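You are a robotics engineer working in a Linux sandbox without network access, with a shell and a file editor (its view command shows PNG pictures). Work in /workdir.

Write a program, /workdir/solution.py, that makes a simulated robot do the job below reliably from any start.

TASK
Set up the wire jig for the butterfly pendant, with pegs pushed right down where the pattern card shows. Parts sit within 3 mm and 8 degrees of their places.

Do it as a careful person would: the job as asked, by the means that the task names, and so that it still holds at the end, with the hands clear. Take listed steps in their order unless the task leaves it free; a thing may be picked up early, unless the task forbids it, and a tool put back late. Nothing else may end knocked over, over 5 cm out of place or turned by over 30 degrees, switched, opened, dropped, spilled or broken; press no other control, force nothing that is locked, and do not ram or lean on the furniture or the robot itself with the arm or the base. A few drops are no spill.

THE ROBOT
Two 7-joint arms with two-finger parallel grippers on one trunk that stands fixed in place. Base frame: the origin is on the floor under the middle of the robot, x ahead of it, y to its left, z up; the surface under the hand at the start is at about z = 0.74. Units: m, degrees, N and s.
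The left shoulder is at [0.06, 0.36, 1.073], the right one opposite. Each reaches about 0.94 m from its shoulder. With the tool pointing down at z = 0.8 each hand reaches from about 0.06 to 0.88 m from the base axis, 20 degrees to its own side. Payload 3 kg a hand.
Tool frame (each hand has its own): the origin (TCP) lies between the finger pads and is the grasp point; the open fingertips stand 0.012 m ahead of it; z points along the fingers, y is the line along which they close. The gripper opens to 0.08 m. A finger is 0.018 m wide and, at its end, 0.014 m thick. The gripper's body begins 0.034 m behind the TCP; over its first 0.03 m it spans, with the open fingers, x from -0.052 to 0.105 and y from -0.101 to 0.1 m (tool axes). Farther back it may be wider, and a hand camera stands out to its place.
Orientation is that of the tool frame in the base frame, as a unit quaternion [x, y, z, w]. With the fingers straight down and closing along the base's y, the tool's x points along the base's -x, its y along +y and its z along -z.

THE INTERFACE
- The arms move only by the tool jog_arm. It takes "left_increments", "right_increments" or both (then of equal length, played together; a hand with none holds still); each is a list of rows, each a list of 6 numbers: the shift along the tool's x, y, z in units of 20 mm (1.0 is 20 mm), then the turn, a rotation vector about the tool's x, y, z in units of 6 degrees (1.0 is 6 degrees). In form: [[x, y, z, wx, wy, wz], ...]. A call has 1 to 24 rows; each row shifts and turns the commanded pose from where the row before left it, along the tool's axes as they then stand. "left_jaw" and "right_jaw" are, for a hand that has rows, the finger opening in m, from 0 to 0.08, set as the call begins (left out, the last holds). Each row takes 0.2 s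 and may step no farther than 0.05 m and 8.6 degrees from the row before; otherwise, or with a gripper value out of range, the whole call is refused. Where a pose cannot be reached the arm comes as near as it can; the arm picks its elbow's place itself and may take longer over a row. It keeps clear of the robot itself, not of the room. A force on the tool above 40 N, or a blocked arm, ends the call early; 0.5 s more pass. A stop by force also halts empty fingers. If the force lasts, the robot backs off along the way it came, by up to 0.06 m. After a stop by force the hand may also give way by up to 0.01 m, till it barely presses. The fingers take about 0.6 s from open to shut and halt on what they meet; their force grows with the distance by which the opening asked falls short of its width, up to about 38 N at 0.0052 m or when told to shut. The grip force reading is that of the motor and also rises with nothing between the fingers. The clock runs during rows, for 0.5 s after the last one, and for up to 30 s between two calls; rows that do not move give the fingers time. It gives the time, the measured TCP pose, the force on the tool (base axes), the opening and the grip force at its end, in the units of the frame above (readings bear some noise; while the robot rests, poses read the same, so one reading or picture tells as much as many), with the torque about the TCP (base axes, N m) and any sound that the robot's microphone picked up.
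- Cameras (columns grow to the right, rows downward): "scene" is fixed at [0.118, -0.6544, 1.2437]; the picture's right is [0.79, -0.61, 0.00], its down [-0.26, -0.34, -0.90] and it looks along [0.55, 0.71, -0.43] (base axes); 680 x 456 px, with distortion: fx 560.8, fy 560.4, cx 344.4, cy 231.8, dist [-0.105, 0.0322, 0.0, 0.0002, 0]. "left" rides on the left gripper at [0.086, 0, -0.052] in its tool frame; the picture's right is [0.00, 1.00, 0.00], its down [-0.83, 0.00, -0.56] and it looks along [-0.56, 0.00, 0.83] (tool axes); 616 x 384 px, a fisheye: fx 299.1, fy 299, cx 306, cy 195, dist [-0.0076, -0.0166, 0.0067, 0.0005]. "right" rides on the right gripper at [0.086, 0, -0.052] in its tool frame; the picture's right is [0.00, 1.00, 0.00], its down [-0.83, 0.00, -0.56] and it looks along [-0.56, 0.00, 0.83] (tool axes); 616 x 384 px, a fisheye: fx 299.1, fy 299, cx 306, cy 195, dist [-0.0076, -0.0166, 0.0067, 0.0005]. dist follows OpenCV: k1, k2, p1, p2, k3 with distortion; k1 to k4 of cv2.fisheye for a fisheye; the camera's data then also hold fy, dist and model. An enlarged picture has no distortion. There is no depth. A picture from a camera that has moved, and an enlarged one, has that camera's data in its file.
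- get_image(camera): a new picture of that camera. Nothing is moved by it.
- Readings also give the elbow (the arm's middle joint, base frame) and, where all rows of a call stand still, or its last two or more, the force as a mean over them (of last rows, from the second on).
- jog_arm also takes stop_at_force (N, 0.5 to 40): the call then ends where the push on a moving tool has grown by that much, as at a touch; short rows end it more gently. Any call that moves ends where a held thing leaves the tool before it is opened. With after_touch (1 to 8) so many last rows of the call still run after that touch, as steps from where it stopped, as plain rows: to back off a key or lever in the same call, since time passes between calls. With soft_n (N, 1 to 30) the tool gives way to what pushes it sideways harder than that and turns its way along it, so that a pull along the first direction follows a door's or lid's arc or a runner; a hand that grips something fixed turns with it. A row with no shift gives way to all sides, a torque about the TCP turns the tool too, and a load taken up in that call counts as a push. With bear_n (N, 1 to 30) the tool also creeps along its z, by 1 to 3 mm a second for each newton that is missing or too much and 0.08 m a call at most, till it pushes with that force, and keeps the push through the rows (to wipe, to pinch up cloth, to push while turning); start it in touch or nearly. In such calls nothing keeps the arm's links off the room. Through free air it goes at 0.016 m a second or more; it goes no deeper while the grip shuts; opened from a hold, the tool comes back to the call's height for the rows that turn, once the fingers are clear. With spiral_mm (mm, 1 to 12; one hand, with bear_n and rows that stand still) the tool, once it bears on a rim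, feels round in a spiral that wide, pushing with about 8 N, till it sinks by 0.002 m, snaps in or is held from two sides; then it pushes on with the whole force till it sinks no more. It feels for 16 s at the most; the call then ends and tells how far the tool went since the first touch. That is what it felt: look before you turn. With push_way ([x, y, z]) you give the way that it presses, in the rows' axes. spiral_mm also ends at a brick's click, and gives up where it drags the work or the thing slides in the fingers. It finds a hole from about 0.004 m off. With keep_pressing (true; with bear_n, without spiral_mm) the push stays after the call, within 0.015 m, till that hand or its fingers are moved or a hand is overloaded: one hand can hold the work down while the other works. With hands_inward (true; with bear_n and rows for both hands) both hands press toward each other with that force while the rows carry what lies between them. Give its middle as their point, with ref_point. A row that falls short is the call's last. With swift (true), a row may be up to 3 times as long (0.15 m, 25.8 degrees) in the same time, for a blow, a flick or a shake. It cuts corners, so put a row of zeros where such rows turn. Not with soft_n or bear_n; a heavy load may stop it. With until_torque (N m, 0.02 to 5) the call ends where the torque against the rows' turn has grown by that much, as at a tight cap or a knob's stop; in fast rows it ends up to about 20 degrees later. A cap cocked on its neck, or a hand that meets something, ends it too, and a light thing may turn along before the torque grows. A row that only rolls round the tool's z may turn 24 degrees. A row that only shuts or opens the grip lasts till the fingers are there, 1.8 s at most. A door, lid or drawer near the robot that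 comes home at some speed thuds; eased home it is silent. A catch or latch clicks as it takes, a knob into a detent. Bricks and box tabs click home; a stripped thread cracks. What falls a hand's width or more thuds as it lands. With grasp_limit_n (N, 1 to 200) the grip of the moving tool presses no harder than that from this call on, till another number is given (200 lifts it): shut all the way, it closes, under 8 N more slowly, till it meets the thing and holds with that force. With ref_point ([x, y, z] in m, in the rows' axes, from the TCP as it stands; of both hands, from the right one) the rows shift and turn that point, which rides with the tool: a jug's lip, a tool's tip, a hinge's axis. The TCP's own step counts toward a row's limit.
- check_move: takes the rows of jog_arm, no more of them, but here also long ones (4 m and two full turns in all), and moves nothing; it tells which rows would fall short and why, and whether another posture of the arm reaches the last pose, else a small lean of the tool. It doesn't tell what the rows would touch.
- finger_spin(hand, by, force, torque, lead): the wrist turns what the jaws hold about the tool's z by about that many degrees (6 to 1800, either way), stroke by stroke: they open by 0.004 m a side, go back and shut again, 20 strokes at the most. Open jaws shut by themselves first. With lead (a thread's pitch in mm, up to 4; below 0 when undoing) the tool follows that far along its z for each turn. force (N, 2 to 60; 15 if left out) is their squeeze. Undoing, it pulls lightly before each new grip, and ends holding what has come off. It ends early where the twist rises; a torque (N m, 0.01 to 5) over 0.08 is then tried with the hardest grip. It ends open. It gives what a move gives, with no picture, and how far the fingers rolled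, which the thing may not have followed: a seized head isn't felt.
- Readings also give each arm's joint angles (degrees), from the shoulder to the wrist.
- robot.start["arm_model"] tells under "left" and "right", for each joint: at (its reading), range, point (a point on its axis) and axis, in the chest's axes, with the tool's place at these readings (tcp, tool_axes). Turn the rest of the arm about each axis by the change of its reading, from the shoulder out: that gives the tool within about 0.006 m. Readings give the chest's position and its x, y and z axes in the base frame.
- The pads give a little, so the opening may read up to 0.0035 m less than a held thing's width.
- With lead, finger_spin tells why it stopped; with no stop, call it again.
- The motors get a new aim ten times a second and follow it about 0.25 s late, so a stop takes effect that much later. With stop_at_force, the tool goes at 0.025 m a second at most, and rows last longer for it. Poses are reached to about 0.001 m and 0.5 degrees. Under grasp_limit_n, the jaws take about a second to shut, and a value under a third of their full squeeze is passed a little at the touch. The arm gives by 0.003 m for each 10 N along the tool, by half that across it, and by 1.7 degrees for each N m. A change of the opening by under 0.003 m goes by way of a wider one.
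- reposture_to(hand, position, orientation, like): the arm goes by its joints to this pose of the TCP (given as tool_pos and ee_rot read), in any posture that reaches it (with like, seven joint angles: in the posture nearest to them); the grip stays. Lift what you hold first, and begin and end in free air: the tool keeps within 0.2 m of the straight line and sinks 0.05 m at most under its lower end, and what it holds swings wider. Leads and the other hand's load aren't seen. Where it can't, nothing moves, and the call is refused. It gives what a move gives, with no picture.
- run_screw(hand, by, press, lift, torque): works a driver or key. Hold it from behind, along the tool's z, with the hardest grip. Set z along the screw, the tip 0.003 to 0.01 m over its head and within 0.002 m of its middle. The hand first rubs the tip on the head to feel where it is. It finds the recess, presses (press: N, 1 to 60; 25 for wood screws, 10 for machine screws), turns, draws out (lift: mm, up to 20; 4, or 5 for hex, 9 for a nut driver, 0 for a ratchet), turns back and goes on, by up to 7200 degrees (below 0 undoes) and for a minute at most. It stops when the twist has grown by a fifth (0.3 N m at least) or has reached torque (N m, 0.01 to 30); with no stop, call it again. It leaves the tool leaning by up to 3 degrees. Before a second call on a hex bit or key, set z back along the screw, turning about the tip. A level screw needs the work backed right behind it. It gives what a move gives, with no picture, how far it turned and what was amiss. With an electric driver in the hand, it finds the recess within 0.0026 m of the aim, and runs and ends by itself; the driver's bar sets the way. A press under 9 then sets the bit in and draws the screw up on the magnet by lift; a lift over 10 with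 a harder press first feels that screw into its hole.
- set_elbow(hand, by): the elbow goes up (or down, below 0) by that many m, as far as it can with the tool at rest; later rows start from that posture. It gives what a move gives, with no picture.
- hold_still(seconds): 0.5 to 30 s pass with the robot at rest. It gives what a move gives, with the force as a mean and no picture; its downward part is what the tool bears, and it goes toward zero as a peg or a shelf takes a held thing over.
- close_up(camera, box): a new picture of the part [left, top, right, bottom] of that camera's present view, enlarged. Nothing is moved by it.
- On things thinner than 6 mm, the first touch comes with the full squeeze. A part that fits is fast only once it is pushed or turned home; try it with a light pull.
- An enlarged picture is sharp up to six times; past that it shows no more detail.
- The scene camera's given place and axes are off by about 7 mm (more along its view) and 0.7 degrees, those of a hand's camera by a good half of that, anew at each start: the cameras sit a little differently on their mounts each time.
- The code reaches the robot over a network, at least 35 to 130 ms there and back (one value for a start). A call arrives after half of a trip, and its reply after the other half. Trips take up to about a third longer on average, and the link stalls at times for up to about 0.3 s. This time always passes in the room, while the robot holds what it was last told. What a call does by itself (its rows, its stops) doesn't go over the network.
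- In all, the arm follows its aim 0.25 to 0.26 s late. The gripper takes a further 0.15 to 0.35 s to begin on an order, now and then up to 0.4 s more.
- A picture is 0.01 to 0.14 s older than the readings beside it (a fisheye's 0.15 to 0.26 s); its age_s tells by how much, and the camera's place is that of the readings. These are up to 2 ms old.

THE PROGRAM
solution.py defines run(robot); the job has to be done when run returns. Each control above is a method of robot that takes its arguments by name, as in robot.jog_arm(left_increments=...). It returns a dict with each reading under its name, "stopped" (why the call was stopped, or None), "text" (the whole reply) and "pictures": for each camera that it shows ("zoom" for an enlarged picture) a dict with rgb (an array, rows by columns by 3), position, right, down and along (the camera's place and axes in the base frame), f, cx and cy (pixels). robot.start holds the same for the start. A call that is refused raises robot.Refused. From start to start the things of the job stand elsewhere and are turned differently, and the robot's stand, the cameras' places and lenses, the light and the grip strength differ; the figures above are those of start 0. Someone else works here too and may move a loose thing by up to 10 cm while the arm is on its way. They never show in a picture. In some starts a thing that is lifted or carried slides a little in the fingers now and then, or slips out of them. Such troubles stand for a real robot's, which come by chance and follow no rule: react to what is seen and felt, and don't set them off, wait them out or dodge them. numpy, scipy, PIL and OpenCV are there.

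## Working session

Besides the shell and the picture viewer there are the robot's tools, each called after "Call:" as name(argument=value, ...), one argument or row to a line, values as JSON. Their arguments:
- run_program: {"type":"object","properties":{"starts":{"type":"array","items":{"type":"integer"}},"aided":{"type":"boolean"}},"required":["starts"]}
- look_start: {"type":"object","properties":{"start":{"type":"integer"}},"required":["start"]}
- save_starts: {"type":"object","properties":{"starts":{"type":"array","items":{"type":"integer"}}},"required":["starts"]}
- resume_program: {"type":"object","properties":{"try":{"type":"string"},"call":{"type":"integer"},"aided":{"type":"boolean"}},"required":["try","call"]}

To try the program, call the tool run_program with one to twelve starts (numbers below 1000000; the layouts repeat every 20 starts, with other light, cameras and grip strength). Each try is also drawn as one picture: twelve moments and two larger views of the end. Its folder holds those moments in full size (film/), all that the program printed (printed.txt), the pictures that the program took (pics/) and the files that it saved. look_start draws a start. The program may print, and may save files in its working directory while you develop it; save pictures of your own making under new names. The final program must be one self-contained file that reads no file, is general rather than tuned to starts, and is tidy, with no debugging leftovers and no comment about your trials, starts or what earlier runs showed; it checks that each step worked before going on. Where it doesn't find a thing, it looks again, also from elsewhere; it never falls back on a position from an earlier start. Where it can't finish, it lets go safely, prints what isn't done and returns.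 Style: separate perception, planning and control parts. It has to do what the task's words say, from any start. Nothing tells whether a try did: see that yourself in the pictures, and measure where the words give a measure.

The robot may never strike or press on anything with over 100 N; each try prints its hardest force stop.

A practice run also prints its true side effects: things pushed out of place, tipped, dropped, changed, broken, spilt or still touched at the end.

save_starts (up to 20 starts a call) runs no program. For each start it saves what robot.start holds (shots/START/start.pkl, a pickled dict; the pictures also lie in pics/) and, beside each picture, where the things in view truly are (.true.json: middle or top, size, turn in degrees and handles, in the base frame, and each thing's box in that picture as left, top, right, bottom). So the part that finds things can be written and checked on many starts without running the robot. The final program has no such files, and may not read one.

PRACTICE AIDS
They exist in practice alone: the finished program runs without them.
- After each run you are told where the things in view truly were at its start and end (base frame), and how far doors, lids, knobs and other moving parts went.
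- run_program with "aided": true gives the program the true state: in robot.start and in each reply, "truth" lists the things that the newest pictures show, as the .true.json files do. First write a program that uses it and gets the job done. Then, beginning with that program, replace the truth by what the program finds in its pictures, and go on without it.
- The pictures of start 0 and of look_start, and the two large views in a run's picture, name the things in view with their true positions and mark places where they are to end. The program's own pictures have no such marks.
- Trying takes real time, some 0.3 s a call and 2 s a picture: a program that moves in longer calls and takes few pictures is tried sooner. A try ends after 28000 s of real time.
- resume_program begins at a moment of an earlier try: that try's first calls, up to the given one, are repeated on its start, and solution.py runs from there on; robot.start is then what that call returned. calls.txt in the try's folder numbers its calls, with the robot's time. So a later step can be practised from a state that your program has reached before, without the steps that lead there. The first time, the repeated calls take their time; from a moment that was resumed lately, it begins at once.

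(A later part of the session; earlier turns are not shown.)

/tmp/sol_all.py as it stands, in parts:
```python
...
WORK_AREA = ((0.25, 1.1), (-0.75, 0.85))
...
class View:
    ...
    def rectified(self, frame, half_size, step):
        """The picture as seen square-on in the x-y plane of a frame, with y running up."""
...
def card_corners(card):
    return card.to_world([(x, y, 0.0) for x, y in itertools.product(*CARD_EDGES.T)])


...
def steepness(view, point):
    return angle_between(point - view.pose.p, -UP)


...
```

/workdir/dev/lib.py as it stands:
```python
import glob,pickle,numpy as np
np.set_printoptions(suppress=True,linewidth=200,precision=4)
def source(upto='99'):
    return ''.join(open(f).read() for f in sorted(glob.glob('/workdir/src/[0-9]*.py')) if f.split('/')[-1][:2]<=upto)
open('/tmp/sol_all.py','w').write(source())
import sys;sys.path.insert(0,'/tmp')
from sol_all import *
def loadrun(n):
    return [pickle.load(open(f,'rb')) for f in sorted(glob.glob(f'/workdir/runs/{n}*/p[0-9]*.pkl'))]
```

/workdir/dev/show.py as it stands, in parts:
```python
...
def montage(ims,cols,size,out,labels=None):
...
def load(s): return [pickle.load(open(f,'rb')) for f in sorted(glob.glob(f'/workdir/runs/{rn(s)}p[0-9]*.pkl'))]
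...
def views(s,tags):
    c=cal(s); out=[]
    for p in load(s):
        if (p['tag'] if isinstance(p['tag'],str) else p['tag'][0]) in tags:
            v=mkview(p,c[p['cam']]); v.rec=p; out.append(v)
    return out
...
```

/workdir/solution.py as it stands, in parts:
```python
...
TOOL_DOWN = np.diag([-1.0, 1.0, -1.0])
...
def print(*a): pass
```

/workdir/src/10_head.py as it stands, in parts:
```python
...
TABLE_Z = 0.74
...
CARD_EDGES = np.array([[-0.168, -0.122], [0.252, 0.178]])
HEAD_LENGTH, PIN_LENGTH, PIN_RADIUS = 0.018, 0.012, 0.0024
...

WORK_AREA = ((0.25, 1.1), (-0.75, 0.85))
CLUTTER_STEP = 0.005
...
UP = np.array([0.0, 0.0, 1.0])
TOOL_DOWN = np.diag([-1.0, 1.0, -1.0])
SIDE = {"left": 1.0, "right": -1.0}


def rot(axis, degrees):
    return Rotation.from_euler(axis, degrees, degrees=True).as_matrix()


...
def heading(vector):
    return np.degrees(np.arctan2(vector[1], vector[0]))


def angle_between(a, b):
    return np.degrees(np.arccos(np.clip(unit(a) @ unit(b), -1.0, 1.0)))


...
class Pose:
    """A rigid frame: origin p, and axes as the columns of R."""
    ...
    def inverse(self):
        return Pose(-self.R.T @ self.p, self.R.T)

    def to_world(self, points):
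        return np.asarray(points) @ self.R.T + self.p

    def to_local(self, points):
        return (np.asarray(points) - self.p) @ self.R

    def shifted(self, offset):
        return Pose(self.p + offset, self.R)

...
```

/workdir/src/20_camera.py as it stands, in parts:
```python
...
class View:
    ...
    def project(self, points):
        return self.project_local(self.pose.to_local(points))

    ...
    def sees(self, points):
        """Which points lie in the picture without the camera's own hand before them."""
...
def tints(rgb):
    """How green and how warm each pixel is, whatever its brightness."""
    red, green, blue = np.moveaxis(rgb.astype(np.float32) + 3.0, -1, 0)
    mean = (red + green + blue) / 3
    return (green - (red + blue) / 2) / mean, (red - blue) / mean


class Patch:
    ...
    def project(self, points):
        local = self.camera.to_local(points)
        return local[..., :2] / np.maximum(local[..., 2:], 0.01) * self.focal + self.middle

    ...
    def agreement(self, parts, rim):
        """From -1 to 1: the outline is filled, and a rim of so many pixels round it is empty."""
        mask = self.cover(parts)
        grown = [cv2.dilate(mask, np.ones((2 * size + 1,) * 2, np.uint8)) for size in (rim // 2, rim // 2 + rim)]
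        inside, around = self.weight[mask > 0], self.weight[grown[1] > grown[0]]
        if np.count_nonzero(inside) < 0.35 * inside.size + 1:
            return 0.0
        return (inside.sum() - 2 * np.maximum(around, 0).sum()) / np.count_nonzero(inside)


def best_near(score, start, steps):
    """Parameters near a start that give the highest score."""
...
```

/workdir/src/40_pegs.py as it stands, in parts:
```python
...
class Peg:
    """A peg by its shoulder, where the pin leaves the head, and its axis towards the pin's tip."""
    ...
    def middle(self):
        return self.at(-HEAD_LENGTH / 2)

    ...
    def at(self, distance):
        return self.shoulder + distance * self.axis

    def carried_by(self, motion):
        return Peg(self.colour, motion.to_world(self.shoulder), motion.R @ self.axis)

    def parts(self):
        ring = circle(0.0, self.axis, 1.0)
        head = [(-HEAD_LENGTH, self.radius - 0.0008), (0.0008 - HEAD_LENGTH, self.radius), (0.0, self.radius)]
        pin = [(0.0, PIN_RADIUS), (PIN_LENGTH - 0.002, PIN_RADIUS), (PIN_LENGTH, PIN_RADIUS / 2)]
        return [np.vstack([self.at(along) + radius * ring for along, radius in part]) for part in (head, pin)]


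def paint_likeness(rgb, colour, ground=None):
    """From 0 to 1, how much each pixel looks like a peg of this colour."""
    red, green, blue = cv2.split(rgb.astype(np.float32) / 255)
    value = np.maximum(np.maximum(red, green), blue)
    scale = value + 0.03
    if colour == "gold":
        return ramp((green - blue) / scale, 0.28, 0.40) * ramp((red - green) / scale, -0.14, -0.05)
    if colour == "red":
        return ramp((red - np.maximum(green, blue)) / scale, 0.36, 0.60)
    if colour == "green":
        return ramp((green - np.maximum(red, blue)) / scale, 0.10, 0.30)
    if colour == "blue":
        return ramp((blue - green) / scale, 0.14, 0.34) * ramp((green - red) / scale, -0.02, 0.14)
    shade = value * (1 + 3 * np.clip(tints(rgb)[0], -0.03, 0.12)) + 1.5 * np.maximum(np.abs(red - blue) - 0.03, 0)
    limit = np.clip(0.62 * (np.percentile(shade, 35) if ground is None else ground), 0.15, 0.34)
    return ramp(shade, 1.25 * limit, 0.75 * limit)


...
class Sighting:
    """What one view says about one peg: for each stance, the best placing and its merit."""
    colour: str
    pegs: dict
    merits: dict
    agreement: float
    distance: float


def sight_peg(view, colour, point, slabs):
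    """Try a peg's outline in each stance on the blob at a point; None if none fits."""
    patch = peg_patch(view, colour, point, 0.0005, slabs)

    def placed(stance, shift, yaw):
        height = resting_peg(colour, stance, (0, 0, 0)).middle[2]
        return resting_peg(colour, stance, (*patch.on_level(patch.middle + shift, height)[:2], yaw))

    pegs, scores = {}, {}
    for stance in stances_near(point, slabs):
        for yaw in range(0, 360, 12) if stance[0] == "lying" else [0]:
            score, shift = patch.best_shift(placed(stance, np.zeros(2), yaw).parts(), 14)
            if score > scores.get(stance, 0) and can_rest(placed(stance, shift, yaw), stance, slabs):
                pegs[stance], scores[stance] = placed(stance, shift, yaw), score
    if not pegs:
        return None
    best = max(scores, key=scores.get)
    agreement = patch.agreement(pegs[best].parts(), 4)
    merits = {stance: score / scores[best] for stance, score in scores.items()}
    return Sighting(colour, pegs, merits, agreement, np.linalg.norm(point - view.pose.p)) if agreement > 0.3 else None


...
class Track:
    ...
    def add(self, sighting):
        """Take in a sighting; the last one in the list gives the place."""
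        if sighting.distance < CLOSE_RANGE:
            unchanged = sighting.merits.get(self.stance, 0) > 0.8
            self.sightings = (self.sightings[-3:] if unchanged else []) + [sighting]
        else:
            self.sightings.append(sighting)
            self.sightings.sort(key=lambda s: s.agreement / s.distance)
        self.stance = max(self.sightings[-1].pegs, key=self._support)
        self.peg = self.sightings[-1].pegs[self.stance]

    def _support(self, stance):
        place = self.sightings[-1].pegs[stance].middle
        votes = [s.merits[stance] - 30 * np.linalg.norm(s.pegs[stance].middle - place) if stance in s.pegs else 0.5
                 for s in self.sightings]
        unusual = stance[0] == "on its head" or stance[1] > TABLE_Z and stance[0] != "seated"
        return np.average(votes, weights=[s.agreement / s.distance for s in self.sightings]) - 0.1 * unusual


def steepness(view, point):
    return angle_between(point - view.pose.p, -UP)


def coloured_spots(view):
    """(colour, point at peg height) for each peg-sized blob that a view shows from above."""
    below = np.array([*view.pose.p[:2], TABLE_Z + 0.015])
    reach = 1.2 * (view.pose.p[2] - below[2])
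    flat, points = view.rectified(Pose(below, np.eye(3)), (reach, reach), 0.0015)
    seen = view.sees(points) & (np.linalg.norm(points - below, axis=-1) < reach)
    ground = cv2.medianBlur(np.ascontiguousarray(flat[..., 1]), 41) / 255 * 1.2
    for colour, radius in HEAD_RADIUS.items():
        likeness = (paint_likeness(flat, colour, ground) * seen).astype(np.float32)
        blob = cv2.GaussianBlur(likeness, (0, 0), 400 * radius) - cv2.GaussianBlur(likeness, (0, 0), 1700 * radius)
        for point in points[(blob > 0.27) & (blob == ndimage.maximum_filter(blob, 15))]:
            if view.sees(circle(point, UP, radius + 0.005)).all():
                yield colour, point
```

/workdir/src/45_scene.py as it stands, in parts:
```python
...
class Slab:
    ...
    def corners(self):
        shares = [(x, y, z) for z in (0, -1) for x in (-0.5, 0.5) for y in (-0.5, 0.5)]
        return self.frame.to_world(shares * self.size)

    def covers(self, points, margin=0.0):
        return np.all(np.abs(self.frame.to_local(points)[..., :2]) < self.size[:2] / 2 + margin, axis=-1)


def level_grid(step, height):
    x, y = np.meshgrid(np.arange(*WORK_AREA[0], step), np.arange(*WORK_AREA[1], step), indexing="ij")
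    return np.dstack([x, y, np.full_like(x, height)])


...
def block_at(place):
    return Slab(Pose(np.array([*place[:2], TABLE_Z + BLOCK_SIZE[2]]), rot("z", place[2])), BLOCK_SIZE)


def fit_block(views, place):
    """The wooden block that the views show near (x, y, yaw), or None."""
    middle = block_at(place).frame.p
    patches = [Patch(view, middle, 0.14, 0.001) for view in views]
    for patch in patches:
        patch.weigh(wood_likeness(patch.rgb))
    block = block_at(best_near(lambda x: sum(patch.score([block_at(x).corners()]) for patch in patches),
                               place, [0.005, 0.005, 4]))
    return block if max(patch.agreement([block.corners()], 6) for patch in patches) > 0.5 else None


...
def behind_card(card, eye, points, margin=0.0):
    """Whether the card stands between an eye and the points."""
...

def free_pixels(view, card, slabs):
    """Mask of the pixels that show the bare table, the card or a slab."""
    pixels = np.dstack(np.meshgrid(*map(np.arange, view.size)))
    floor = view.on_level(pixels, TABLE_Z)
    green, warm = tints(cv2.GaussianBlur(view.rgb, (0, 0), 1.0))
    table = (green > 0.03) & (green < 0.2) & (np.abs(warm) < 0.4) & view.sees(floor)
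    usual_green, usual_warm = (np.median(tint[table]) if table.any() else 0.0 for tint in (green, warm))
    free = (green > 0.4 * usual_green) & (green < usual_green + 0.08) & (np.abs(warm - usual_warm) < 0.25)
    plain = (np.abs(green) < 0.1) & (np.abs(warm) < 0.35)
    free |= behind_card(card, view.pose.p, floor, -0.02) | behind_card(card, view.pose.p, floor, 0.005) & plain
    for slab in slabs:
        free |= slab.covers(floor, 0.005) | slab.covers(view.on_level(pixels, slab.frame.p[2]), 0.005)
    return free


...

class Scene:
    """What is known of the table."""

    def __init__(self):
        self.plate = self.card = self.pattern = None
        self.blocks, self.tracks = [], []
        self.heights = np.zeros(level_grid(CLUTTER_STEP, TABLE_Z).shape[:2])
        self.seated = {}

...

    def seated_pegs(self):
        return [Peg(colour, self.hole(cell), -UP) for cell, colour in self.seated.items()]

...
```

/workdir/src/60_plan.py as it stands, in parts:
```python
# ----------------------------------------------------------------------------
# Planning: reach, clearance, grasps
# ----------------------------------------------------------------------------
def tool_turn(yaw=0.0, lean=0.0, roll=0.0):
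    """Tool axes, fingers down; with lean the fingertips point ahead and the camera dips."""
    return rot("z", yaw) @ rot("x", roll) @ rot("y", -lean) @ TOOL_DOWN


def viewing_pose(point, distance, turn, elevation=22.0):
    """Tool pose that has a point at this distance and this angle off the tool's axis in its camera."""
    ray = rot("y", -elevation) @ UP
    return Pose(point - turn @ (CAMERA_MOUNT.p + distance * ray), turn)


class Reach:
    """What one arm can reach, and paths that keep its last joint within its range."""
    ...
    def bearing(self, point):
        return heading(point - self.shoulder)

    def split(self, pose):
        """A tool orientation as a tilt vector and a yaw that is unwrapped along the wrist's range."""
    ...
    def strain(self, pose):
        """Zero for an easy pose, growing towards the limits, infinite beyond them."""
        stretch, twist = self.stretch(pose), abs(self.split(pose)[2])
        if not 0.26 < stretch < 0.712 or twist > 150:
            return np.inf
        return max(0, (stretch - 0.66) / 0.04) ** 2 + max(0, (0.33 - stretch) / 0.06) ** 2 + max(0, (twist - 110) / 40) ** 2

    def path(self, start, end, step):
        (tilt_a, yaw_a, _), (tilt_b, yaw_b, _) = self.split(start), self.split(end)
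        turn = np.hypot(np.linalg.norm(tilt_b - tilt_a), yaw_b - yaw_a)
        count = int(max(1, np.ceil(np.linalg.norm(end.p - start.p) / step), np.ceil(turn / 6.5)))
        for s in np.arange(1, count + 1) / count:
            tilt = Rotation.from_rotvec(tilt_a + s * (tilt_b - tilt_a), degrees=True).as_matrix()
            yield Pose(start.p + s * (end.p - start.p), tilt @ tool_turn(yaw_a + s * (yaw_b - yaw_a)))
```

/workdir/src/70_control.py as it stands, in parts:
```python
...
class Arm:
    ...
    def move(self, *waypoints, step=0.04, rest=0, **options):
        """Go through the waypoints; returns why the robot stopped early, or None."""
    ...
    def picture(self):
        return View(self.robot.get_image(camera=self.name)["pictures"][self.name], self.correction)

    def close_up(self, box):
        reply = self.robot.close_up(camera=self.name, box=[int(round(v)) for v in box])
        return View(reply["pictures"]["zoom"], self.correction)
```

View /workdir/dev/v1.png

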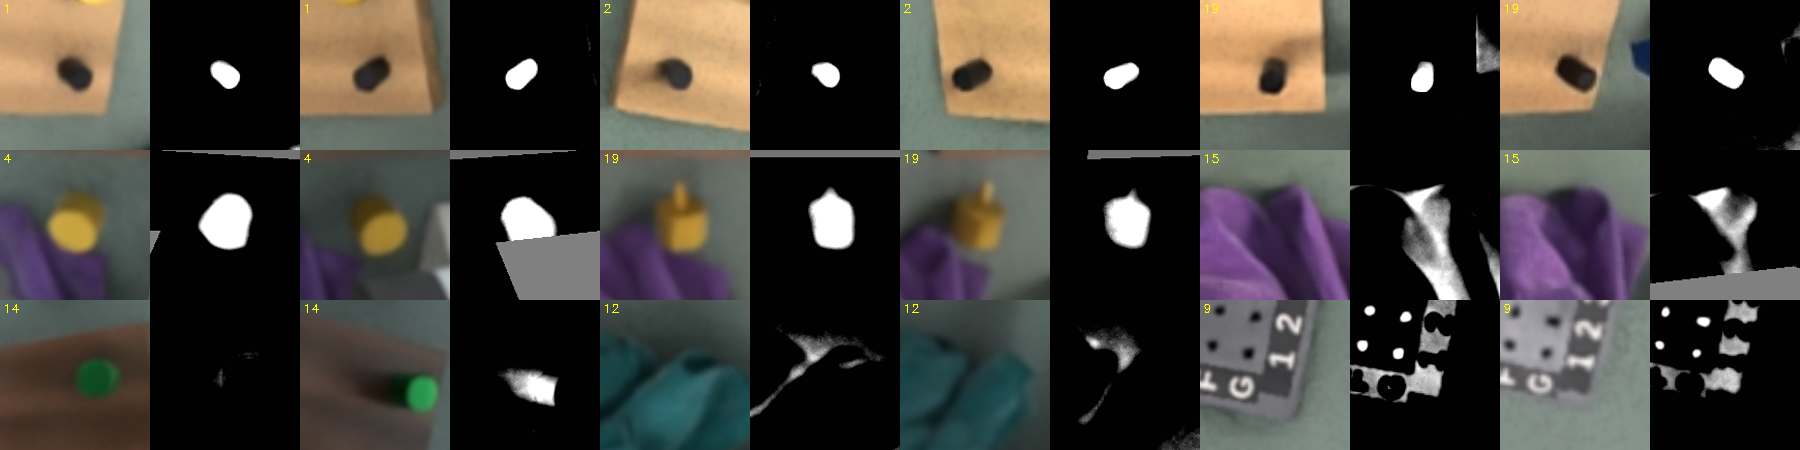

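```bash
cd /workdir && python - <<'EOF'
s=open('src/20_camera.py').read()
s=s.replace('''        inside, around = self.weight[mask > 0], self.weight[grown[1] > grown[0]]
''','''        inside = self.weight[cv2.erode(mask, np.ones((rim - 1,) * 2, np.uint8)) > 0]
        around = self.weight[grown[1] > grown[0]]
''')
open('src/20_camera.py','w').write(s)

s=open('src/40_pegs.py').read()
s=s.replace('''    shade = value * (1 + 3 * np.clip(tints(rgb)[0], -0.03, 0.12)) + 1.5 * np.maximum(np.abs(red - blue) - 0.03, 0)
''','''    saturation = (value - np.minimum(np.minimum(red, green), blue)) / scale
    shade = value * (1 + 3 * np.clip(tints(rgb)[0], -0.03, 0.12)) + 0.6 * np.maximum(saturation - 0.22, 0)
''')
s=s.replace('''    distance: float

''','''    distance: float
    weight: float

''')
s=s.replace('''    return Sighting(colour, pegs, merits, agreement, np.linalg.norm(point - view.pose.p)) if agreement > 0.3 else None
''','''    distance = np.linalg.norm(point - view.pose.p)
    weight = agreement * (view.focal[0] / distance) ** 2
    return Sighting(colour, pegs, merits, agreement, distance, weight) if agreement > 0.45 else None
''')
s=s.replace("self.sightings.sort(key=lambda s: s.agreement / s.distance)","self.sightings.sort(key=lambda s: s.weight)")
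a=s.index("        votes = [s.merits");b=s.index("def steepness")
s=s[:a]+'''        merit = np.average([s.merits.get(stance, 0.5) for s in self.sightings], weights=[s.weight for s in self.sightings])
        spread = np.mean([np.linalg.norm(s.pegs[stance].middle - place) if stance in s.pegs else 0.01 for s in self.sightings])
        unusual = stance[0] == "on its head" or stance[1] > TABLE_Z and stance[0] != "seated"
        return merit - 30 * spread - 0.1 * unusual


'''+s[b:]
s=s.replace("blob > 0.27","blob > 0.22")
open('src/40_pegs.py','w').write(s)

s=open('src/45_scene.py').read()
a=s.index('def free_pixels');b=s.index('class Scene')
s=s[:a]+'''def table_and_cloth(view):
    """Masks of the pixels that show the bare table, and of those that show coloured cloth."""
    green, warm = tints(cv2.GaussianBlur(view.rgb, (0, 0), 1.0))
    likely = (green > 0.03) & (green < 0.2) & (np.abs(warm) < 0.4)
    usual_green, usual_warm = (np.median(tint[likely]) if likely.any() else 0.0 for tint in (green, warm))
    table = (green > 0.4 * usual_green) & (green < usual_green + 0.08) & (np.abs(warm - usual_warm) < 0.25)
    cloth = (np.abs(green - usual_green / 2) > 0.13) & (warm < usual_warm - 0.05)
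    return table, cv2.morphologyEx(cloth.astype(np.uint8), cv2.MORPH_CLOSE, np.ones((15, 15))) > 0


def clutter_heights(views, card, slabs):
    """Heights of cloths, carved out of space by all views; whatever is not table counts as tall."""
    def shown_in(masks, points):
        shown = np.zeros(points.shape[:-1], bool)
        for view, mask in zip(views, masks):
            pixels = np.clip(np.round(view.project(points)), 0, view.size - 1).astype(int)
            visible = view.sees(points) & ~behind_card(card, view.pose.p, points, 0.005)
            shown |= visible & mask[pixels[..., 1], pixels[..., 0]]
        return shown

    def broad(mask):
        return ndimage.binary_dilation(ndimage.binary_erosion(mask, iterations=4), iterations=6, mask=mask)

    tables, cloths = zip(*map(table_and_cloth, views))
    floor = level_grid(CLUTTER_STEP, TABLE_Z + 0.005)
    known = [slab.covers(floor, 0.01) for slab in slabs] + [behind_card(card, card.p + 100 * UP, floor, 0.01)]
    covered = broad(shown_in([~table for table in tables], floor) & ~shown_in(tables, floor) & ~np.any(known, axis=0))
    solid = covered & shown_in(cloths, floor)
    heights = 0.25 * broad(covered & ~solid & (floor[..., 0] > 0.4))
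    for height in np.arange(0.0, 0.2, 0.01):
        solid[solid] = ~shown_in([~cloth for cloth in cloths], floor[solid] + height * UP)
        heights[solid] = height + 0.01
    return heights


'''+s[b:]
s=s.replace('''    block = block_at(best_near(lambda x: sum(patch.score([block_at(x).corners()]) for patch in patches),
                               place, [0.005, 0.005, 4]))
''','''
    def score(x):
        return sum(patch.score([block_at(x).corners()]) for patch in patches) - np.abs(x - place) @ [3000, 3000, 3]

    block = block_at(best_near(score, place, [0.005, 0.005, 4]))
''')
open('src/45_scene.py','w').write(s)

s=open('src/60_plan.py').read()
s=s.replace("# Planning: reach, clearance, grasps","# Planning: reach, clearance, viewpoints and routes")
s+='''# The hand without its fingers as boxes (low corner, high corner) in the tool frame.
HAND_BOXES = [((-0.022, -0.102, -0.110), (0.022, 0.102, -0.034)), ((-0.033, -0.100, -0.110), (0.033, 0.100, -0.060)),
              ((-0.053, -0.020, -0.090), (0.000, 0.020, -0.045)), ((0.000, -0.022, -0.095), (0.116, 0.022, -0.046)),
              ((-0.060, -0.060, -0.300), (0.060, 0.060, -0.100))]


def hand_boxes(opening):
    boxes = list(HAND_BOXES)
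    for half_width, thickness, back, front in ((0.009, 0.014, -0.006, FINGERTIP), (0.0105, 0.020, -0.018, -0.006),
                                               (0.0105, 0.028, -0.034, -0.018)):
        for inner in (opening / 2, -opening / 2 - thickness):
            boxes.append(((-half_width, inner, back), (half_width, inner + thickness, front)))
    return np.array(boxes)


def box_points(low, high, step):
    axes = [np.linspace(a, b, 1 + int(np.ceil((b - a) / step))) for a, b in zip(low, high)]
    return np.stack(np.meshgrid(*axes), axis=-1).reshape(-1, 3)


def slab_points(slab):
    half = slab.size * [0.5, 0.5, 0.0]
    rim = box_points(-half, half, 0.003)
    rim = rim[np.any(np.abs(rim[:, :2]) > half[:2] - 1e-6, axis=1)]
    return slab.frame.to_world(np.vstack([rim, rim - 0.009 * UP, box_points(-half, half, 0.012)]))


class Obstacles:
    """Points on everything that a hand must keep off, in groups with a least and an easy distance."""

    def __init__(self, scene, apart_from=None):
        self.pegs = scene.seated_pegs() + [track.peg for track in scene.tracks
                                           if track is not apart_from and track.confidence > 0.7]
        tops = (level_grid(CLUTTER_STEP, TABLE_Z) + scene.heights[..., None] * UP)
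        cliff = scene.heights - ndimage.minimum_filter(scene.heights, 3)
        clutter = [tops[(scene.heights > 0) & (scene.heights < 0.25)]]
        clutter += [tops[cliff > depth] - depth * UP for depth in np.arange(0.015, 0.25, 0.015)]
        card = scene.card.to_world(box_points([*CARD_EDGES[0], 0], [*CARD_EDGES[1], 0], 0.007))
        self.groups = [(np.vstack([slab_points(slab) for slab in scene.slabs]), 0.0008, 0.004),
                       (np.vstack([np.zeros((0, 3))] + [part for peg in self.pegs for part in peg.parts()]), 0.001, 0.008),
                       (card, 0.002, 0.016), (np.vstack(clutter), 0.0, 0.014)]

    def distances(self, pose, opening):
        """For each group, how far the hand is from it, up to 0.03 m."""
        boxes = hand_boxes(opening)
        found = []
        for points, _, _ in self.groups:
            local = pose.to_local(points)
            local = local[np.all((local > boxes[:, 0].min(axis=0) - 0.03) & (local < boxes[:, 1].max(axis=0) + 0.03), axis=1)]
            beyond = np.maximum(boxes[:, None, 0] - local, local - boxes[:, None, 1])
            signed = np.sqrt(np.sum(np.maximum(beyond, 0) ** 2, axis=2)) + np.minimum(beyond.max(axis=2), 0)
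            found.append(signed.min(initial=0.03))
        return np.array(found)

    def tightness(self, pose, opening, leeway=0.0):
        """Zero with room to spare, infinite where the hand would touch something."""
        least, easy = np.array([group[1:] for group in self.groups]).T
        distances = self.distances(pose, opening)
        if np.any(distances < least - leeway):
            return np.inf
        return 3 * np.sum(np.maximum((easy - distances) / (easy - least), 0) ** 2)

    def free_spot(self, near):
        """A point on the bare table, between the arms, with room all round it."""
        spots = box_points((0.44, -0.24, TABLE_Z), (0.58, 0.24, TABLE_Z), 0.02)
        room = cKDTree(np.vstack([group[0] for group in self.groups])[:, :2]).query(spots[:, :2])[0]
        return spots[np.argmax(np.minimum(room, 0.08) - 0.05 * np.linalg.norm(spots - near, axis=1))]


def cheapest(options, extra_cost):
    """(total, option) that is least among (cost, option) pairs; extra_cost is never negative."""
    best = np.inf, None
    for cost, option in sorted(options, key=lambda pair: pair[0]):
        if cost >= best[0]:
            break
        best = min(best, (cost + extra_cost(option), option), key=lambda pair: pair[0])
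    return best


def plan_viewpoint(reach, obstacles, point, distance):
    """(cost, pose) from which the hand's camera looks at a point from nearly straight above."""
    options = []
    for turn, lean, elevation, extra in itertools.product(range(-180, 180, 30), (-10, 0, 12, 24), (12, 24), (0, 0.04)):
        pose = viewing_pose(point, distance + extra, tool_turn(reach.bearing(point) + turn, lean), elevation)
        options.append((reach.strain(pose) + ((lean + elevation) / 15) ** 2 + abs(turn) / 120 + 20 * extra, pose))
    return cheapest(options, lambda pose: obstacles.tightness(pose, 0.08, -0.015))


def plan_route(reach, obstacles, start, end, opening):
    """Waypoints from one pose over the table to another: up, across and down."""
    wanted = np.minimum(np.minimum(obstacles.distances(start, opening), obstacles.distances(end, opening)) - 0.002, 0.02)
    for height, farthest in ((0.83, 1.0), (0.88, 1.0), (0.88, 0.68), (0.94, 0.68), (1.0, 0.6)):
        rises = [pose.shifted(max(height - pose.p[2], 0) * UP) for pose in (start, end)]
        drawn_in = [pose.shifted([min(farthest - pose.p[0], 0), 0, 0]) for pose in rises]
        route = [rises[0], *drawn_in, rises[1], end]
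        poses = [pose for a, b in zip(route, route[1:-1]) for pose in reach.path(a, b, 0.03)]
        if all(np.all(obstacles.distances(pose, opening) >= wanted) for pose in poses):
            break
    return route


'''
open('src/60_plan.py','w').write(s)
s=open('src/10_head.py').read().replace("WORK_AREA =","FINGERTIP, FINGER_HALF_WIDTH = 0.0123, 0.009\n\nWORK_AREA =");open('src/10_head.py','w').write(s)
EOF
cat > src/65_grasps.py <<'EOF'
# ----------------------------------------------------------------------------
# Planning: grasps, and how each peg gets to its hole
# ----------------------------------------------------------------------------

HOVER = 0.04
RELEASE_PLAY = 0.005


@dataclass
class Grasp:
    """A tool pose on a peg, the jaw's opening on the way in, and the width that it closes on."""
    pose: Pose
    opening: float
    width: float


@dataclass
class Plan:
    """Which hand picks a peg up and how; which hand sets it where, or none if it is only moved."""
    picker: str
    grasp: Grasp
    placer: str = None
    cell: tuple = None
    lean: float = 0.0


def pinch(point, turn, depth, aside=0.0):
    """Tool pose with a point so far behind the fingertips and so far off the pads' middle line."""
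    return Pose(point - turn @ [aside, 0.0, FINGERTIP - depth], turn)


def head_pinch(peg, turn):
    """Tool pose that holds a head from its top end and stays clear of the shoulder's plane."""
    sine, _, cosine = np.abs(peg.axis @ turn)
    half_hold = (HEAD_LENGTH - 0.004 - FINGER_HALF_WIDTH * sine) / 2
    return pinch(peg.at(half_hold - HEAD_LENGTH), turn, half_hold / cosine)


def head_grasps(peg, lean):
    for yaw in range(0, 360, 15):
        yield 0.0, Grasp(head_pinch(peg, tool_turn(yaw, lean)), 2 * peg.radius + 0.009, 2 * peg.radius)


def pin_grasps(peg):
    """Grasps that leave the head free for the other hand."""
    if peg.lying:
        for turn, roll, opening in itertools.product((0, 180), (0, -7, 7), (0.016, 0.011)):
            axes = tool_turn(heading(peg.axis) + turn, 0, roll)
            room = peg.radius - 0.0015 - (opening / 2 + 0.014) * np.sin(np.radians(abs(roll)))
            pose = pinch(peg.at(FINGER_HALF_WIDTH + 0.002), axes, min(room, 0.006))
            yield abs(roll) / 6 + 0.5 * (opening < 0.016), Grasp(pose, opening, 2 * PIN_RADIUS)
    else:
        for yaw in range(0, 360, 15):
            yield 0.0, Grasp(pinch(peg.at(0.0085), tool_turn(yaw, 18), 0.0042), 0.014, 2 * PIN_RADIUS)


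def shifting_grasps(peg):
    """Any grasps that will do for moving a peg out of a tight or distant place."""
    if not peg.lying:
        upright = Peg(peg.colour, peg.middle - HEAD_LENGTH / 2 * UP, -UP)
        for lean in (0, 10, 20, 27):
            yield from ((lean / 20, grasp) for _, grasp in head_grasps(upright, lean))
        return
    for turn, lean, aside, play in itertools.product((0, 90, 180, 270), (0, 10, -10, 20, -20, -30),
                                                     (0.0, 0.003, -0.003, 0.0055, -0.0055), (0.009, 0.005)):
        end_to_end = turn % 180 == 90
        width = HEAD_LENGTH + PIN_LENGTH if end_to_end else 2 * peg.radius
        sine, cosine = np.sin(np.radians(lean)), np.cos(np.radians(lean))
        depth = (peg.radius - 0.0015 - FINGER_HALF_WIDTH * abs(sine) + aside * sine) / cosine
        if depth > 0.0025:
            point = peg.at(PIN_LENGTH - width / 2) if end_to_end else peg.middle
            pose = pinch(point, tool_turn(heading(peg.axis) + turn, lean), min(depth, 0.007), aside)
            yield 0.4 * end_to_end + abs(lean) / 30 + (aside / 0.006) ** 2 + 0.6 * (play < 0.009), Grasp(pose, width + play, width)


def insertion_pose(held, hole, yaw):
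    """Tool pose that seats a peg, given in the tool frame, upright in a hole."""
    turn = tool_turn(yaw, np.degrees(np.arctan2(held.axis[0], held.axis[2])))
    return Pose(hole - turn @ held.shoulder, turn)


def handover_poses(giver, held, lean, spot):
    """Poses in which the giver offers the head at a spot and the other hand holds it."""
    side = SIDE[giver]
    tilt = (180 - angle_between(UP, -held.axis) + lean) / 2
    turn = rot("x", -side * tilt) @ tool_turn(-90 * side * np.sign(held.axis[0]))
    offer = Pose(spot - turn @ held.shoulder, turn)
    return offer, head_pinch(held.carried_by(offer), rot("x", side * tilt) @ tool_turn(90 * side))


class Planner:
    """Chooses hands, grasps and holes for one peg among the obstacles."""

    def __init__(self, scene, reaches, track):
        self.scene, self.reaches, self.peg = scene, reaches, track.peg
        self.obstacles = Obstacles(scene, track)
        self.leeway = min(0.001 * track.failures, 0.003)

    def _best(self, hand, grasps):
        reach = self.reaches[hand]
        options = [(cost + reach.strain(grasp.pose) + reach.awkwardness(grasp.pose), grasp) for cost, grasp in grasps]
        return cheapest(options, lambda grasp: self.obstacles.tightness(grasp.pose, grasp.opening, self.leeway))

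    def insertion(self, hand, held, cell):
        """(cost, grasp as it is when the peg is seated)."""
        hole, width = self.scene.hole(cell), 2 * held.radius
        if any(np.linalg.norm((np.vstack(peg.parts()) - hole)[:, :2], axis=1).min() < held.radius + 0.003
               for peg in self.obstacles.pegs):
            return np.inf, None
        return self._best(hand, [(0.0, Grasp(insertion_pose(held, hole, yaw), width + RELEASE_PLAY, width))
                                 for yaw in range(0, 360, 15)])

    def _best_cell(self, hand, lean):
        """(cost, cell); each hand favours the holes that are far from the other one."""
        upright = Peg(self.peg.colour, np.zeros(3), -UP)
        held = upright.carried_by(head_pinch(upright, tool_turn(0, lean)).inverse())
        options = [(0.5 + 5 * SIDE[hand] * (self.scene.plate.frame.p[1] - self.scene.hole(cell)[1]), cell)
                   for cell in self.scene.open_cells(self.peg.colour)]
        return cheapest(options, lambda cell: self.insertion(hand, held, cell)[0])

    def _ways(self):
        for hand in self.reaches:
            if self.peg.upright:
                picks = [(hand, lean, *self._best(hand, head_grasps(self.peg, lean))) for lean in (0, 8, 15, 20, 24)]
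            else:
                pick = self._best(hand, pin_grasps(self.peg))
                picks = [(OTHER[hand], lean, *pick) for lean in (15, 20, 24)]
            for placer, lean, pick_cost, grasp in picks:
                if grasp:
                    cell_cost, cell = self._best_cell(placer, lean)
                    yield pick_cost + cell_cost + (lean / 20) ** 2, Plan(hand, grasp, placer, cell, lean)
            cost, grasp = self._best(hand, shifting_grasps(self.peg))
            yield cost + (8.0 if self.peg.upright else 4.0), Plan(hand, grasp)

    def plan(self):
        return cheapest(self._ways(), lambda plan: 2 * max(0.0, -SIDE[plan.picker] * self.peg.shoulder[1]))[1]


EOF
python - <<'EOF'
s=open('/workdir/src/10_head.py').read().replace('SIDE = {"left": 1.0, "right": -1.0}\n','SIDE = {"left": 1.0, "right": -1.0}\nOTHER = {"left": "right", "right": "left"}\n');open('/workdir/src/10_head.py','w').write(s)
s=open('/workdir/src/45_scene.py').read().replace('''    def seated_pegs(self):''','''    def open_cells(self, colour=None):
        return [cell for cell, wanted in self.pattern.items() if cell not in self.seated and colour in (None, wanted)]

    def seated_pegs(self):''');open('/workdir/src/45_scene.py','w').write(s)
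s=open('/workdir/src/60_plan.py').read().replace('''    def path(self''','''    def awkwardness(self, pose):
        """A mild preference for having the camera on the shoulder's side of the hand."""
        return abs(self.split(pose)[1] - self.bearing(pose.p)) / 300

    def path(self''');open('/workdir/src/60_plan.py','w').write(s)
EOF
cd dev; python t_scene.py | cut -c1-220; cat > t_plan.py <<'EOF'
from show import *
import time
W=pickle.load(open('worlds.pkl','rb'))
for s in map(int,sys.argv[1:]) if len(sys.argv)>1 else range(20):
    sc=W[s];st=pickle.load(open(f'../shots/{s}/start.pkl','rb'));R={h:Reach(h,st) for h in SIDE};t0=time.time();out=[]
    for tr in sorted([t for t in sc.tracks if t.colour!='green' and t.confidence>0.7],key=lambda t:(t.peg.lying,t.stance[1])):
        if not sc.open_cells(tr.colour): continue
        P=Planner(sc,R,tr);p=P.plan()
        if p is None: out.append(f'NONE {tr.colour} {tr.peg.middle[:2].round(2)} {tr.stance[0]}');continue
        d=P.obstacles.distances(p.grasp.pose,p.grasp.opening)*1e3
        if p.placer is None or d[0]<3 or d[1:].min()<5 or p.lean>15: out.append(f"{tr.colour} {tr.peg.middle[:2].round(2)} {tr.stance[0][:5]} {'L%d'%p.lean if p.placer else 'SHIFT%d'%(p.grasp.width*1e3)} {d.astype(int)}")
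        sc.tracks.remove(tr);sc.seated[p.cell or sc.open_cells(tr.colour)[0]]=tr.colour
    print(s,'%.0fs'%(time.time()-t0),len(sc.seated),'; '.join(out))
EOF
python t_plan.py
```

```text
0 blk 1.8 14 t 9.5 conf 1.66 
1 blk 0.8 15 t 10.3 conf 1.12 FALSE black [0.8  0.36] 0.60
2 blk 1.1 16 t 9.3 conf 0.52 FALSE black [0.8  0.46] 0.56; FALSE black [0.79 0.4 ] 0.46
3 blk 1.2 14 t 10.5 conf 1.25 
4 blk 1.7 13 t 7.7 conf 0.88 gold [ 0.88 -0.26] lying [ 9. -5. -3.] 17; MISSED black [0.829, 0.287, 0.761]
5 blk 0.9 15 t 8.8 conf 1.02 FALSE black [0.8  0.51] 0.48
6 blk 1.1 14 t 8.8 conf 1.21 
7 blk 0.6 14 t 10.4 conf 1.76 
8 blk 1.8 15 t 8.1 conf 0.99 FALSE black [0.79 0.45] 0.57
9 blk 1.9 15 t 13.2 conf 1.89 FALSE black [0.62 0.1 ] 0.46
10 blk 1.1 14 t 8.0 conf 1.59 
11 blk 0.9 14 t 8.7 conf 1.80 
12 blk 0.5 15 t 11.4 conf 1.95 FALSE black [0.8  0.46] 0.59
13 blk 0.7 14 t 12.1 conf 1.94 
14 blk 1.0 14 t 11.6 conf 1.48 
15 blk 1.0 15 t 7.6 conf 1.12 FALSE black [0.84 0.45] 0.52
16 blk 1.4 13 t 10.1 conf 1.34 MISSED black [0.789, 0.364, 0.746]
17 blk 1.1 14 t 10.3 conf 1.12 
18 blk 1.5 14 t 7.8 conf 0.62 
19 blk 0.6 15 t 13.2 conf 1.76 gold [ 0.83 -0.18] lying [ 5. -6.  0.] 84; FALSE black [0.76 0.18] 0.47; FALSE black [0.63 0.12] 0.46; MISSED black [0.768, 0.388, 0.761]
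0 2s 11 black [0.71 0.17] lying SHIFT13 [18 21 11 30]
1 1s 11 black [0.74 0.02] lying SHIFT30 [22  6 13 30]
2 2s 10 black [0.71 0.39] lying SHIFT13 [19 30 30 14]
3 2s 10 NONE gold [0.81 0.25] on its pin; black [0.71 0.39] lying SHIFT30 [24 30 30 19]; gold [ 0.78 -0.28] lying SHIFT24 [ 4 30 30  1]
4 1s 8 NONE black [0.83 0.14] lying; black [ 0.79 -0.14] lying SHIFT30 [ 6 12 11 30]; NONE gold [ 0.88 -0.26] lying
5 2s 9 NONE black [0.82 0.33] lying; NONE black [ 0.77 -0.12] lying; black [ 0.72 -0.29] lying SHIFT13 [22 30 30 17]
6 2s 10 NONE red [ 0.79 -0.2 ] on its pin; black [0.75 0.25] lying SHIFT30 [ 2  6  9 30]
7 2s 11 black [0.74 0.53] lying L15 [30 30 30  1]
8 2s 10 NONE black [0.72 0.45] lying; black [0.74 0.21] lying SHIFT13 [23  6 16 30]; black [ 0.78 -0.08] lying SHIFT13 [13 16 30  9]
9 2s 9 NONE black [0.78 0.32] lying; black [0.75 0.24] lying SHIFT30 [12  7 15 30]; NONE gold [ 0.71 -0.29] lying; black [ 0.54 -0.26] lying L15 [ 2 16 30 30]
10 2s 9 gold [ 0.78 -0.29] on it L15 [26  8  4 10]; NONE black [0.8  0.22] lying; NONE black [0.76 0.18] lying
11 2s 10 gold [ 0.75 -0.29] on it L20 [ 8  8 30 12]; NONE black [0.79 0.37] lying; black [0.75 0.1 ] lying SHIFT13 [30 29 12 30]; black [ 0.78 -0.15] lying L15 [ 1 26  3 19]
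12 2s 11 gold [ 0.79 -0.19] on it L24 [7 3 3 6]; black [0.77 0.39] lying SHIFT13 [ 8 30 30  0]; black [0.76 0.11] lying SHIFT30 [24 30 20 30]
13 2s 10 NONE black [0.79 0.37] lying
14 2s 11 black [0.77 0.18] lying SHIFT30 [13  6 15 30]
15 2s 11 
16 2s 8 NONE black [0.79 0.25] lying; gold [ 0.83 -0.18] lying SHIFT24 [ 3 20 15  1]; black [ 0.78 -0.04] lying SHIFT30 [ 1 18 25 30]; NONE black [ 0.67 -0.22] lying
17 2s 11 black [ 0.76 -0.21] lying L15 [ 1 28 30 30]
18 1s 10 red [ 0.86 -0.25] on it L24 [10 23 30 13]; black [ 0.8  -0.01] lying SHIFT30 [17 30 30 30]
19 2s 10 gold [ 0.83 -0.18] lying SHIFT30 [ 3 30 30  0]; black [ 0.79 -0.05] lying SHIFT13 [ 3 30 12 30]
```

```bash
cd /workdir/dev && cat > t_top.py <<'EOF'
from show import *
W=pickle.load(open('worlds.pkl','rb'))
ims=[];lab=[]
for s,x,y in eval(sys.argv[1]):
    p=np.array([x,y,.745]);v=sorted([v for v in views(s,['survey']) if v.sees(p)],key=lambda v:steepness(v,p))[0];sc=W[s]
    F=Pose(p+[0.02,0,0],rot('z',-90));im,pts=v.rectified(F,(.12,.12),.0006);im=im.copy()
    px=lambda q:np.round(F.to_local(q)[...,:2]*[1,-1]/.0006+200).astype(np.int32)
    idx=np.clip(np.round((pts[...,:2]-np.array(WORK_AREA)[:,0])/CLUTTER_STEP).astype(int),0,np.array(sc.heights.shape)-1);H=sc.heights[idx[...,0],idx[...,1]]
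    for h,c in((0.005,(255,255,255)),(0.045,(255,255,0)),(0.085,(255,0,0))):
        cv2.drawContours(im,cv2.findContours((H>h).astype(np.uint8),cv2.RETR_LIST,1)[0],-1,c,1)
    for b in sc.slabs: cv2.polylines(im,[px(b.corners()[[0,1,3,2]])],True,(0,255,255),1)
    cv2.polylines(im,[px(card_corners(sc.card)[[0,1,3,2]])],True,(255,0,255),1)
    for t in sc.tracks:
        for part in t.peg.parts(): cv2.polylines(im,[cv2.convexHull(px(part))],True,(0,255,0),1)
    ims.append(im);lab.append(s)
montage(ims,5,380,'v1.png',lab)
EOF
python t_top.py "[(3,.81,.25),(4,.83,.14),(4,.88,-.26),(5,.82,.33),(5,.77,-.12),(6,.79,-.2),(8,.72,.45),(9,.78,.32),(9,.71,-.29),(10,.78,.2),(11,.79,.37),(13,.79,.37),(16,.79,.27),(16,.67,-.22),(12,.79,-.19)]"
```

```text
(no output)
```

View /workdir/dev/v1.png

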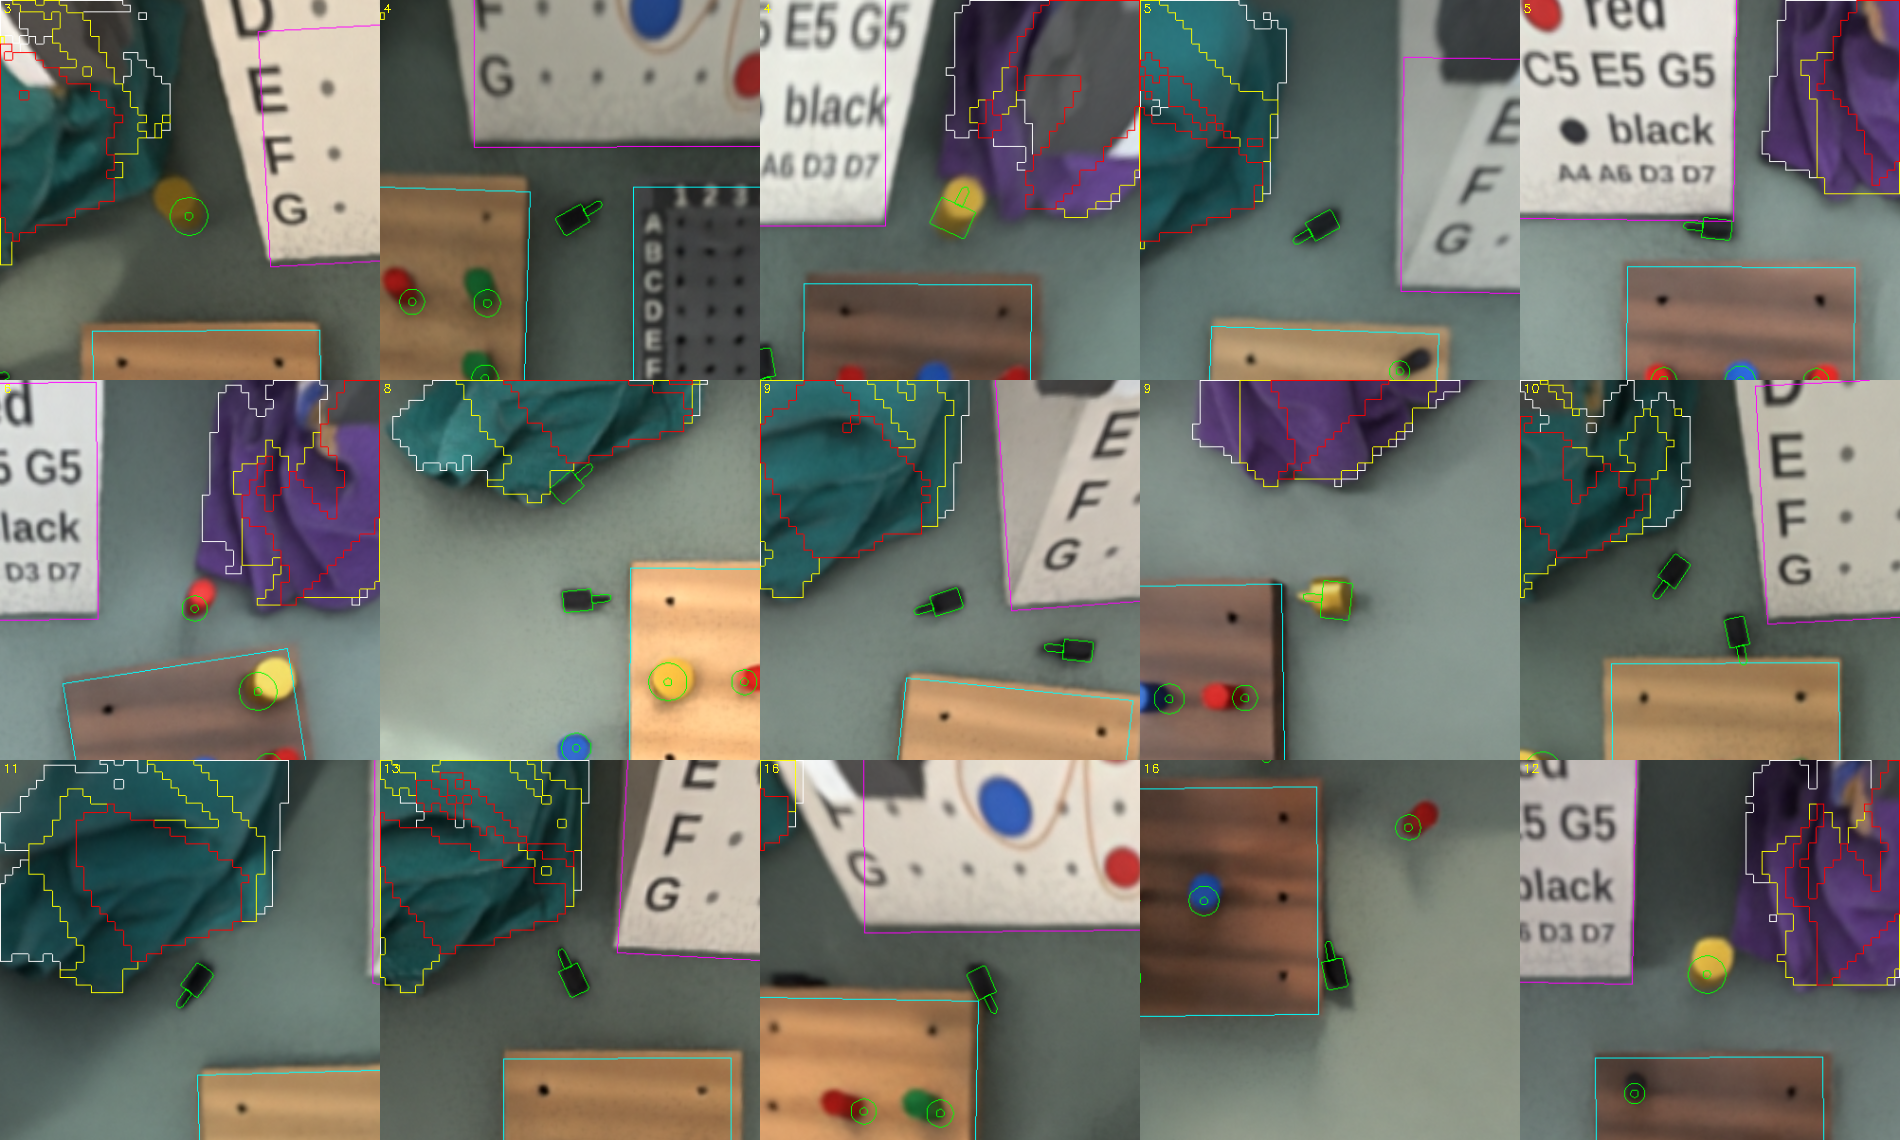

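```bash
cd /workdir && python - <<'EOF'
s=open('src/70_control.py').read()
s=s.replace('["pictures"][self.name], self.correction)','["pictures"][self.name], self.pose, self.opening, self.correction)').replace('["zoom"], self.correction)','["zoom"], self.pose, self.opening, self.correction)')
open('src/70_control.py','w').write(s)
EOF
cat src/[0-9]*.py > solution.py; cat >> solution.py <<'EOF'
PTS={'left':[(.805,.42),(.82,.42),(.84,.42),(.86,.42),(.82,.38),(.835,.38),(.85,.38),(.835,.35),(.85,.35),(.82,.46)],'right':[(.80,-.26),(.815,-.26),(.83,-.26),(.85,-.26),(.815,-.225),(.835,-.225),(.815,-.29),(.835,-.31)]}
def run(robot):
    rd=dict(robot.start);arms={h:Arm(robot,h,rd) for h in SIDE}
    park=lambda h:Pose(np.array([0.45,0.42*SIDE[h],1.02]),TOOL_DOWN)
    for h in arms: arms[h].move(park(h),jaw=0.0)
    for h,a in arms.items():
        for x,y in PTS[h]:
            R=tool_turn(0,8)
            a.move(pinch(np.array([x,y,0.88]),R,0),rest=1)
            st=a.move(pinch(np.array([x,y,0.746]),R,0),step=0.01,stop_at_force=3)
            print(h,x,y,'h=%.3f'%(a.pose.to_world([0,0,FINGERTIP])[2]-.74),st and st[:20],a.force)
            a.move(pinch(np.array([x,y,0.88]),R,0))
        a.move(park(h))
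EOF
cd dev; python -c "
from show import *
sc=pickle.load(open('worlds.pkl','rb'))[11]
exec([l for l in open('../solution.py') if l.startswith('PTS')][0])
D=ndimage.distance_transform_edt(sc.heights>0)*.005
for h in PTS:
  for x,y in PTS[h]:
    i,j=round((x-.25)/.005),round((y+.75)/.005);print(x,y,sc.heights[i-2:i+3,j-3:j+4].max().round(3),D[i-2:i+3,j-3:j+4].max().round(3),end=' | ')
"
```

```text
0.805 0.42 0.09 0.028 | 0.82 0.42 0.1 0.039 | 0.84 0.42 0.11 0.054 | 0.86 0.42 0.11 0.056 | 0.82 0.38 0.13 0.022 | 0.835 0.38 0.13 0.036 | 0.85 0.38 0.13 0.051 | 0.835 0.35 0.13 0.027 | 0.85 0.35 0.13 0.041 | 0.82 0.46 0.05 0.029 | 0.8 -0.26 0.1 0.021 | 0.815 -0.26 0.13 0.035 | 0.83 -0.26 0.14 0.05 | 0.85 -0.26 0.13 0.065 | 0.815 -0.225 0.06 0.025 | 0.835 -0.225 0.06 0.035 | 0.815 -0.29 0.12 0.035 | 0.835 -0.31 0.12 0.047 | 
```

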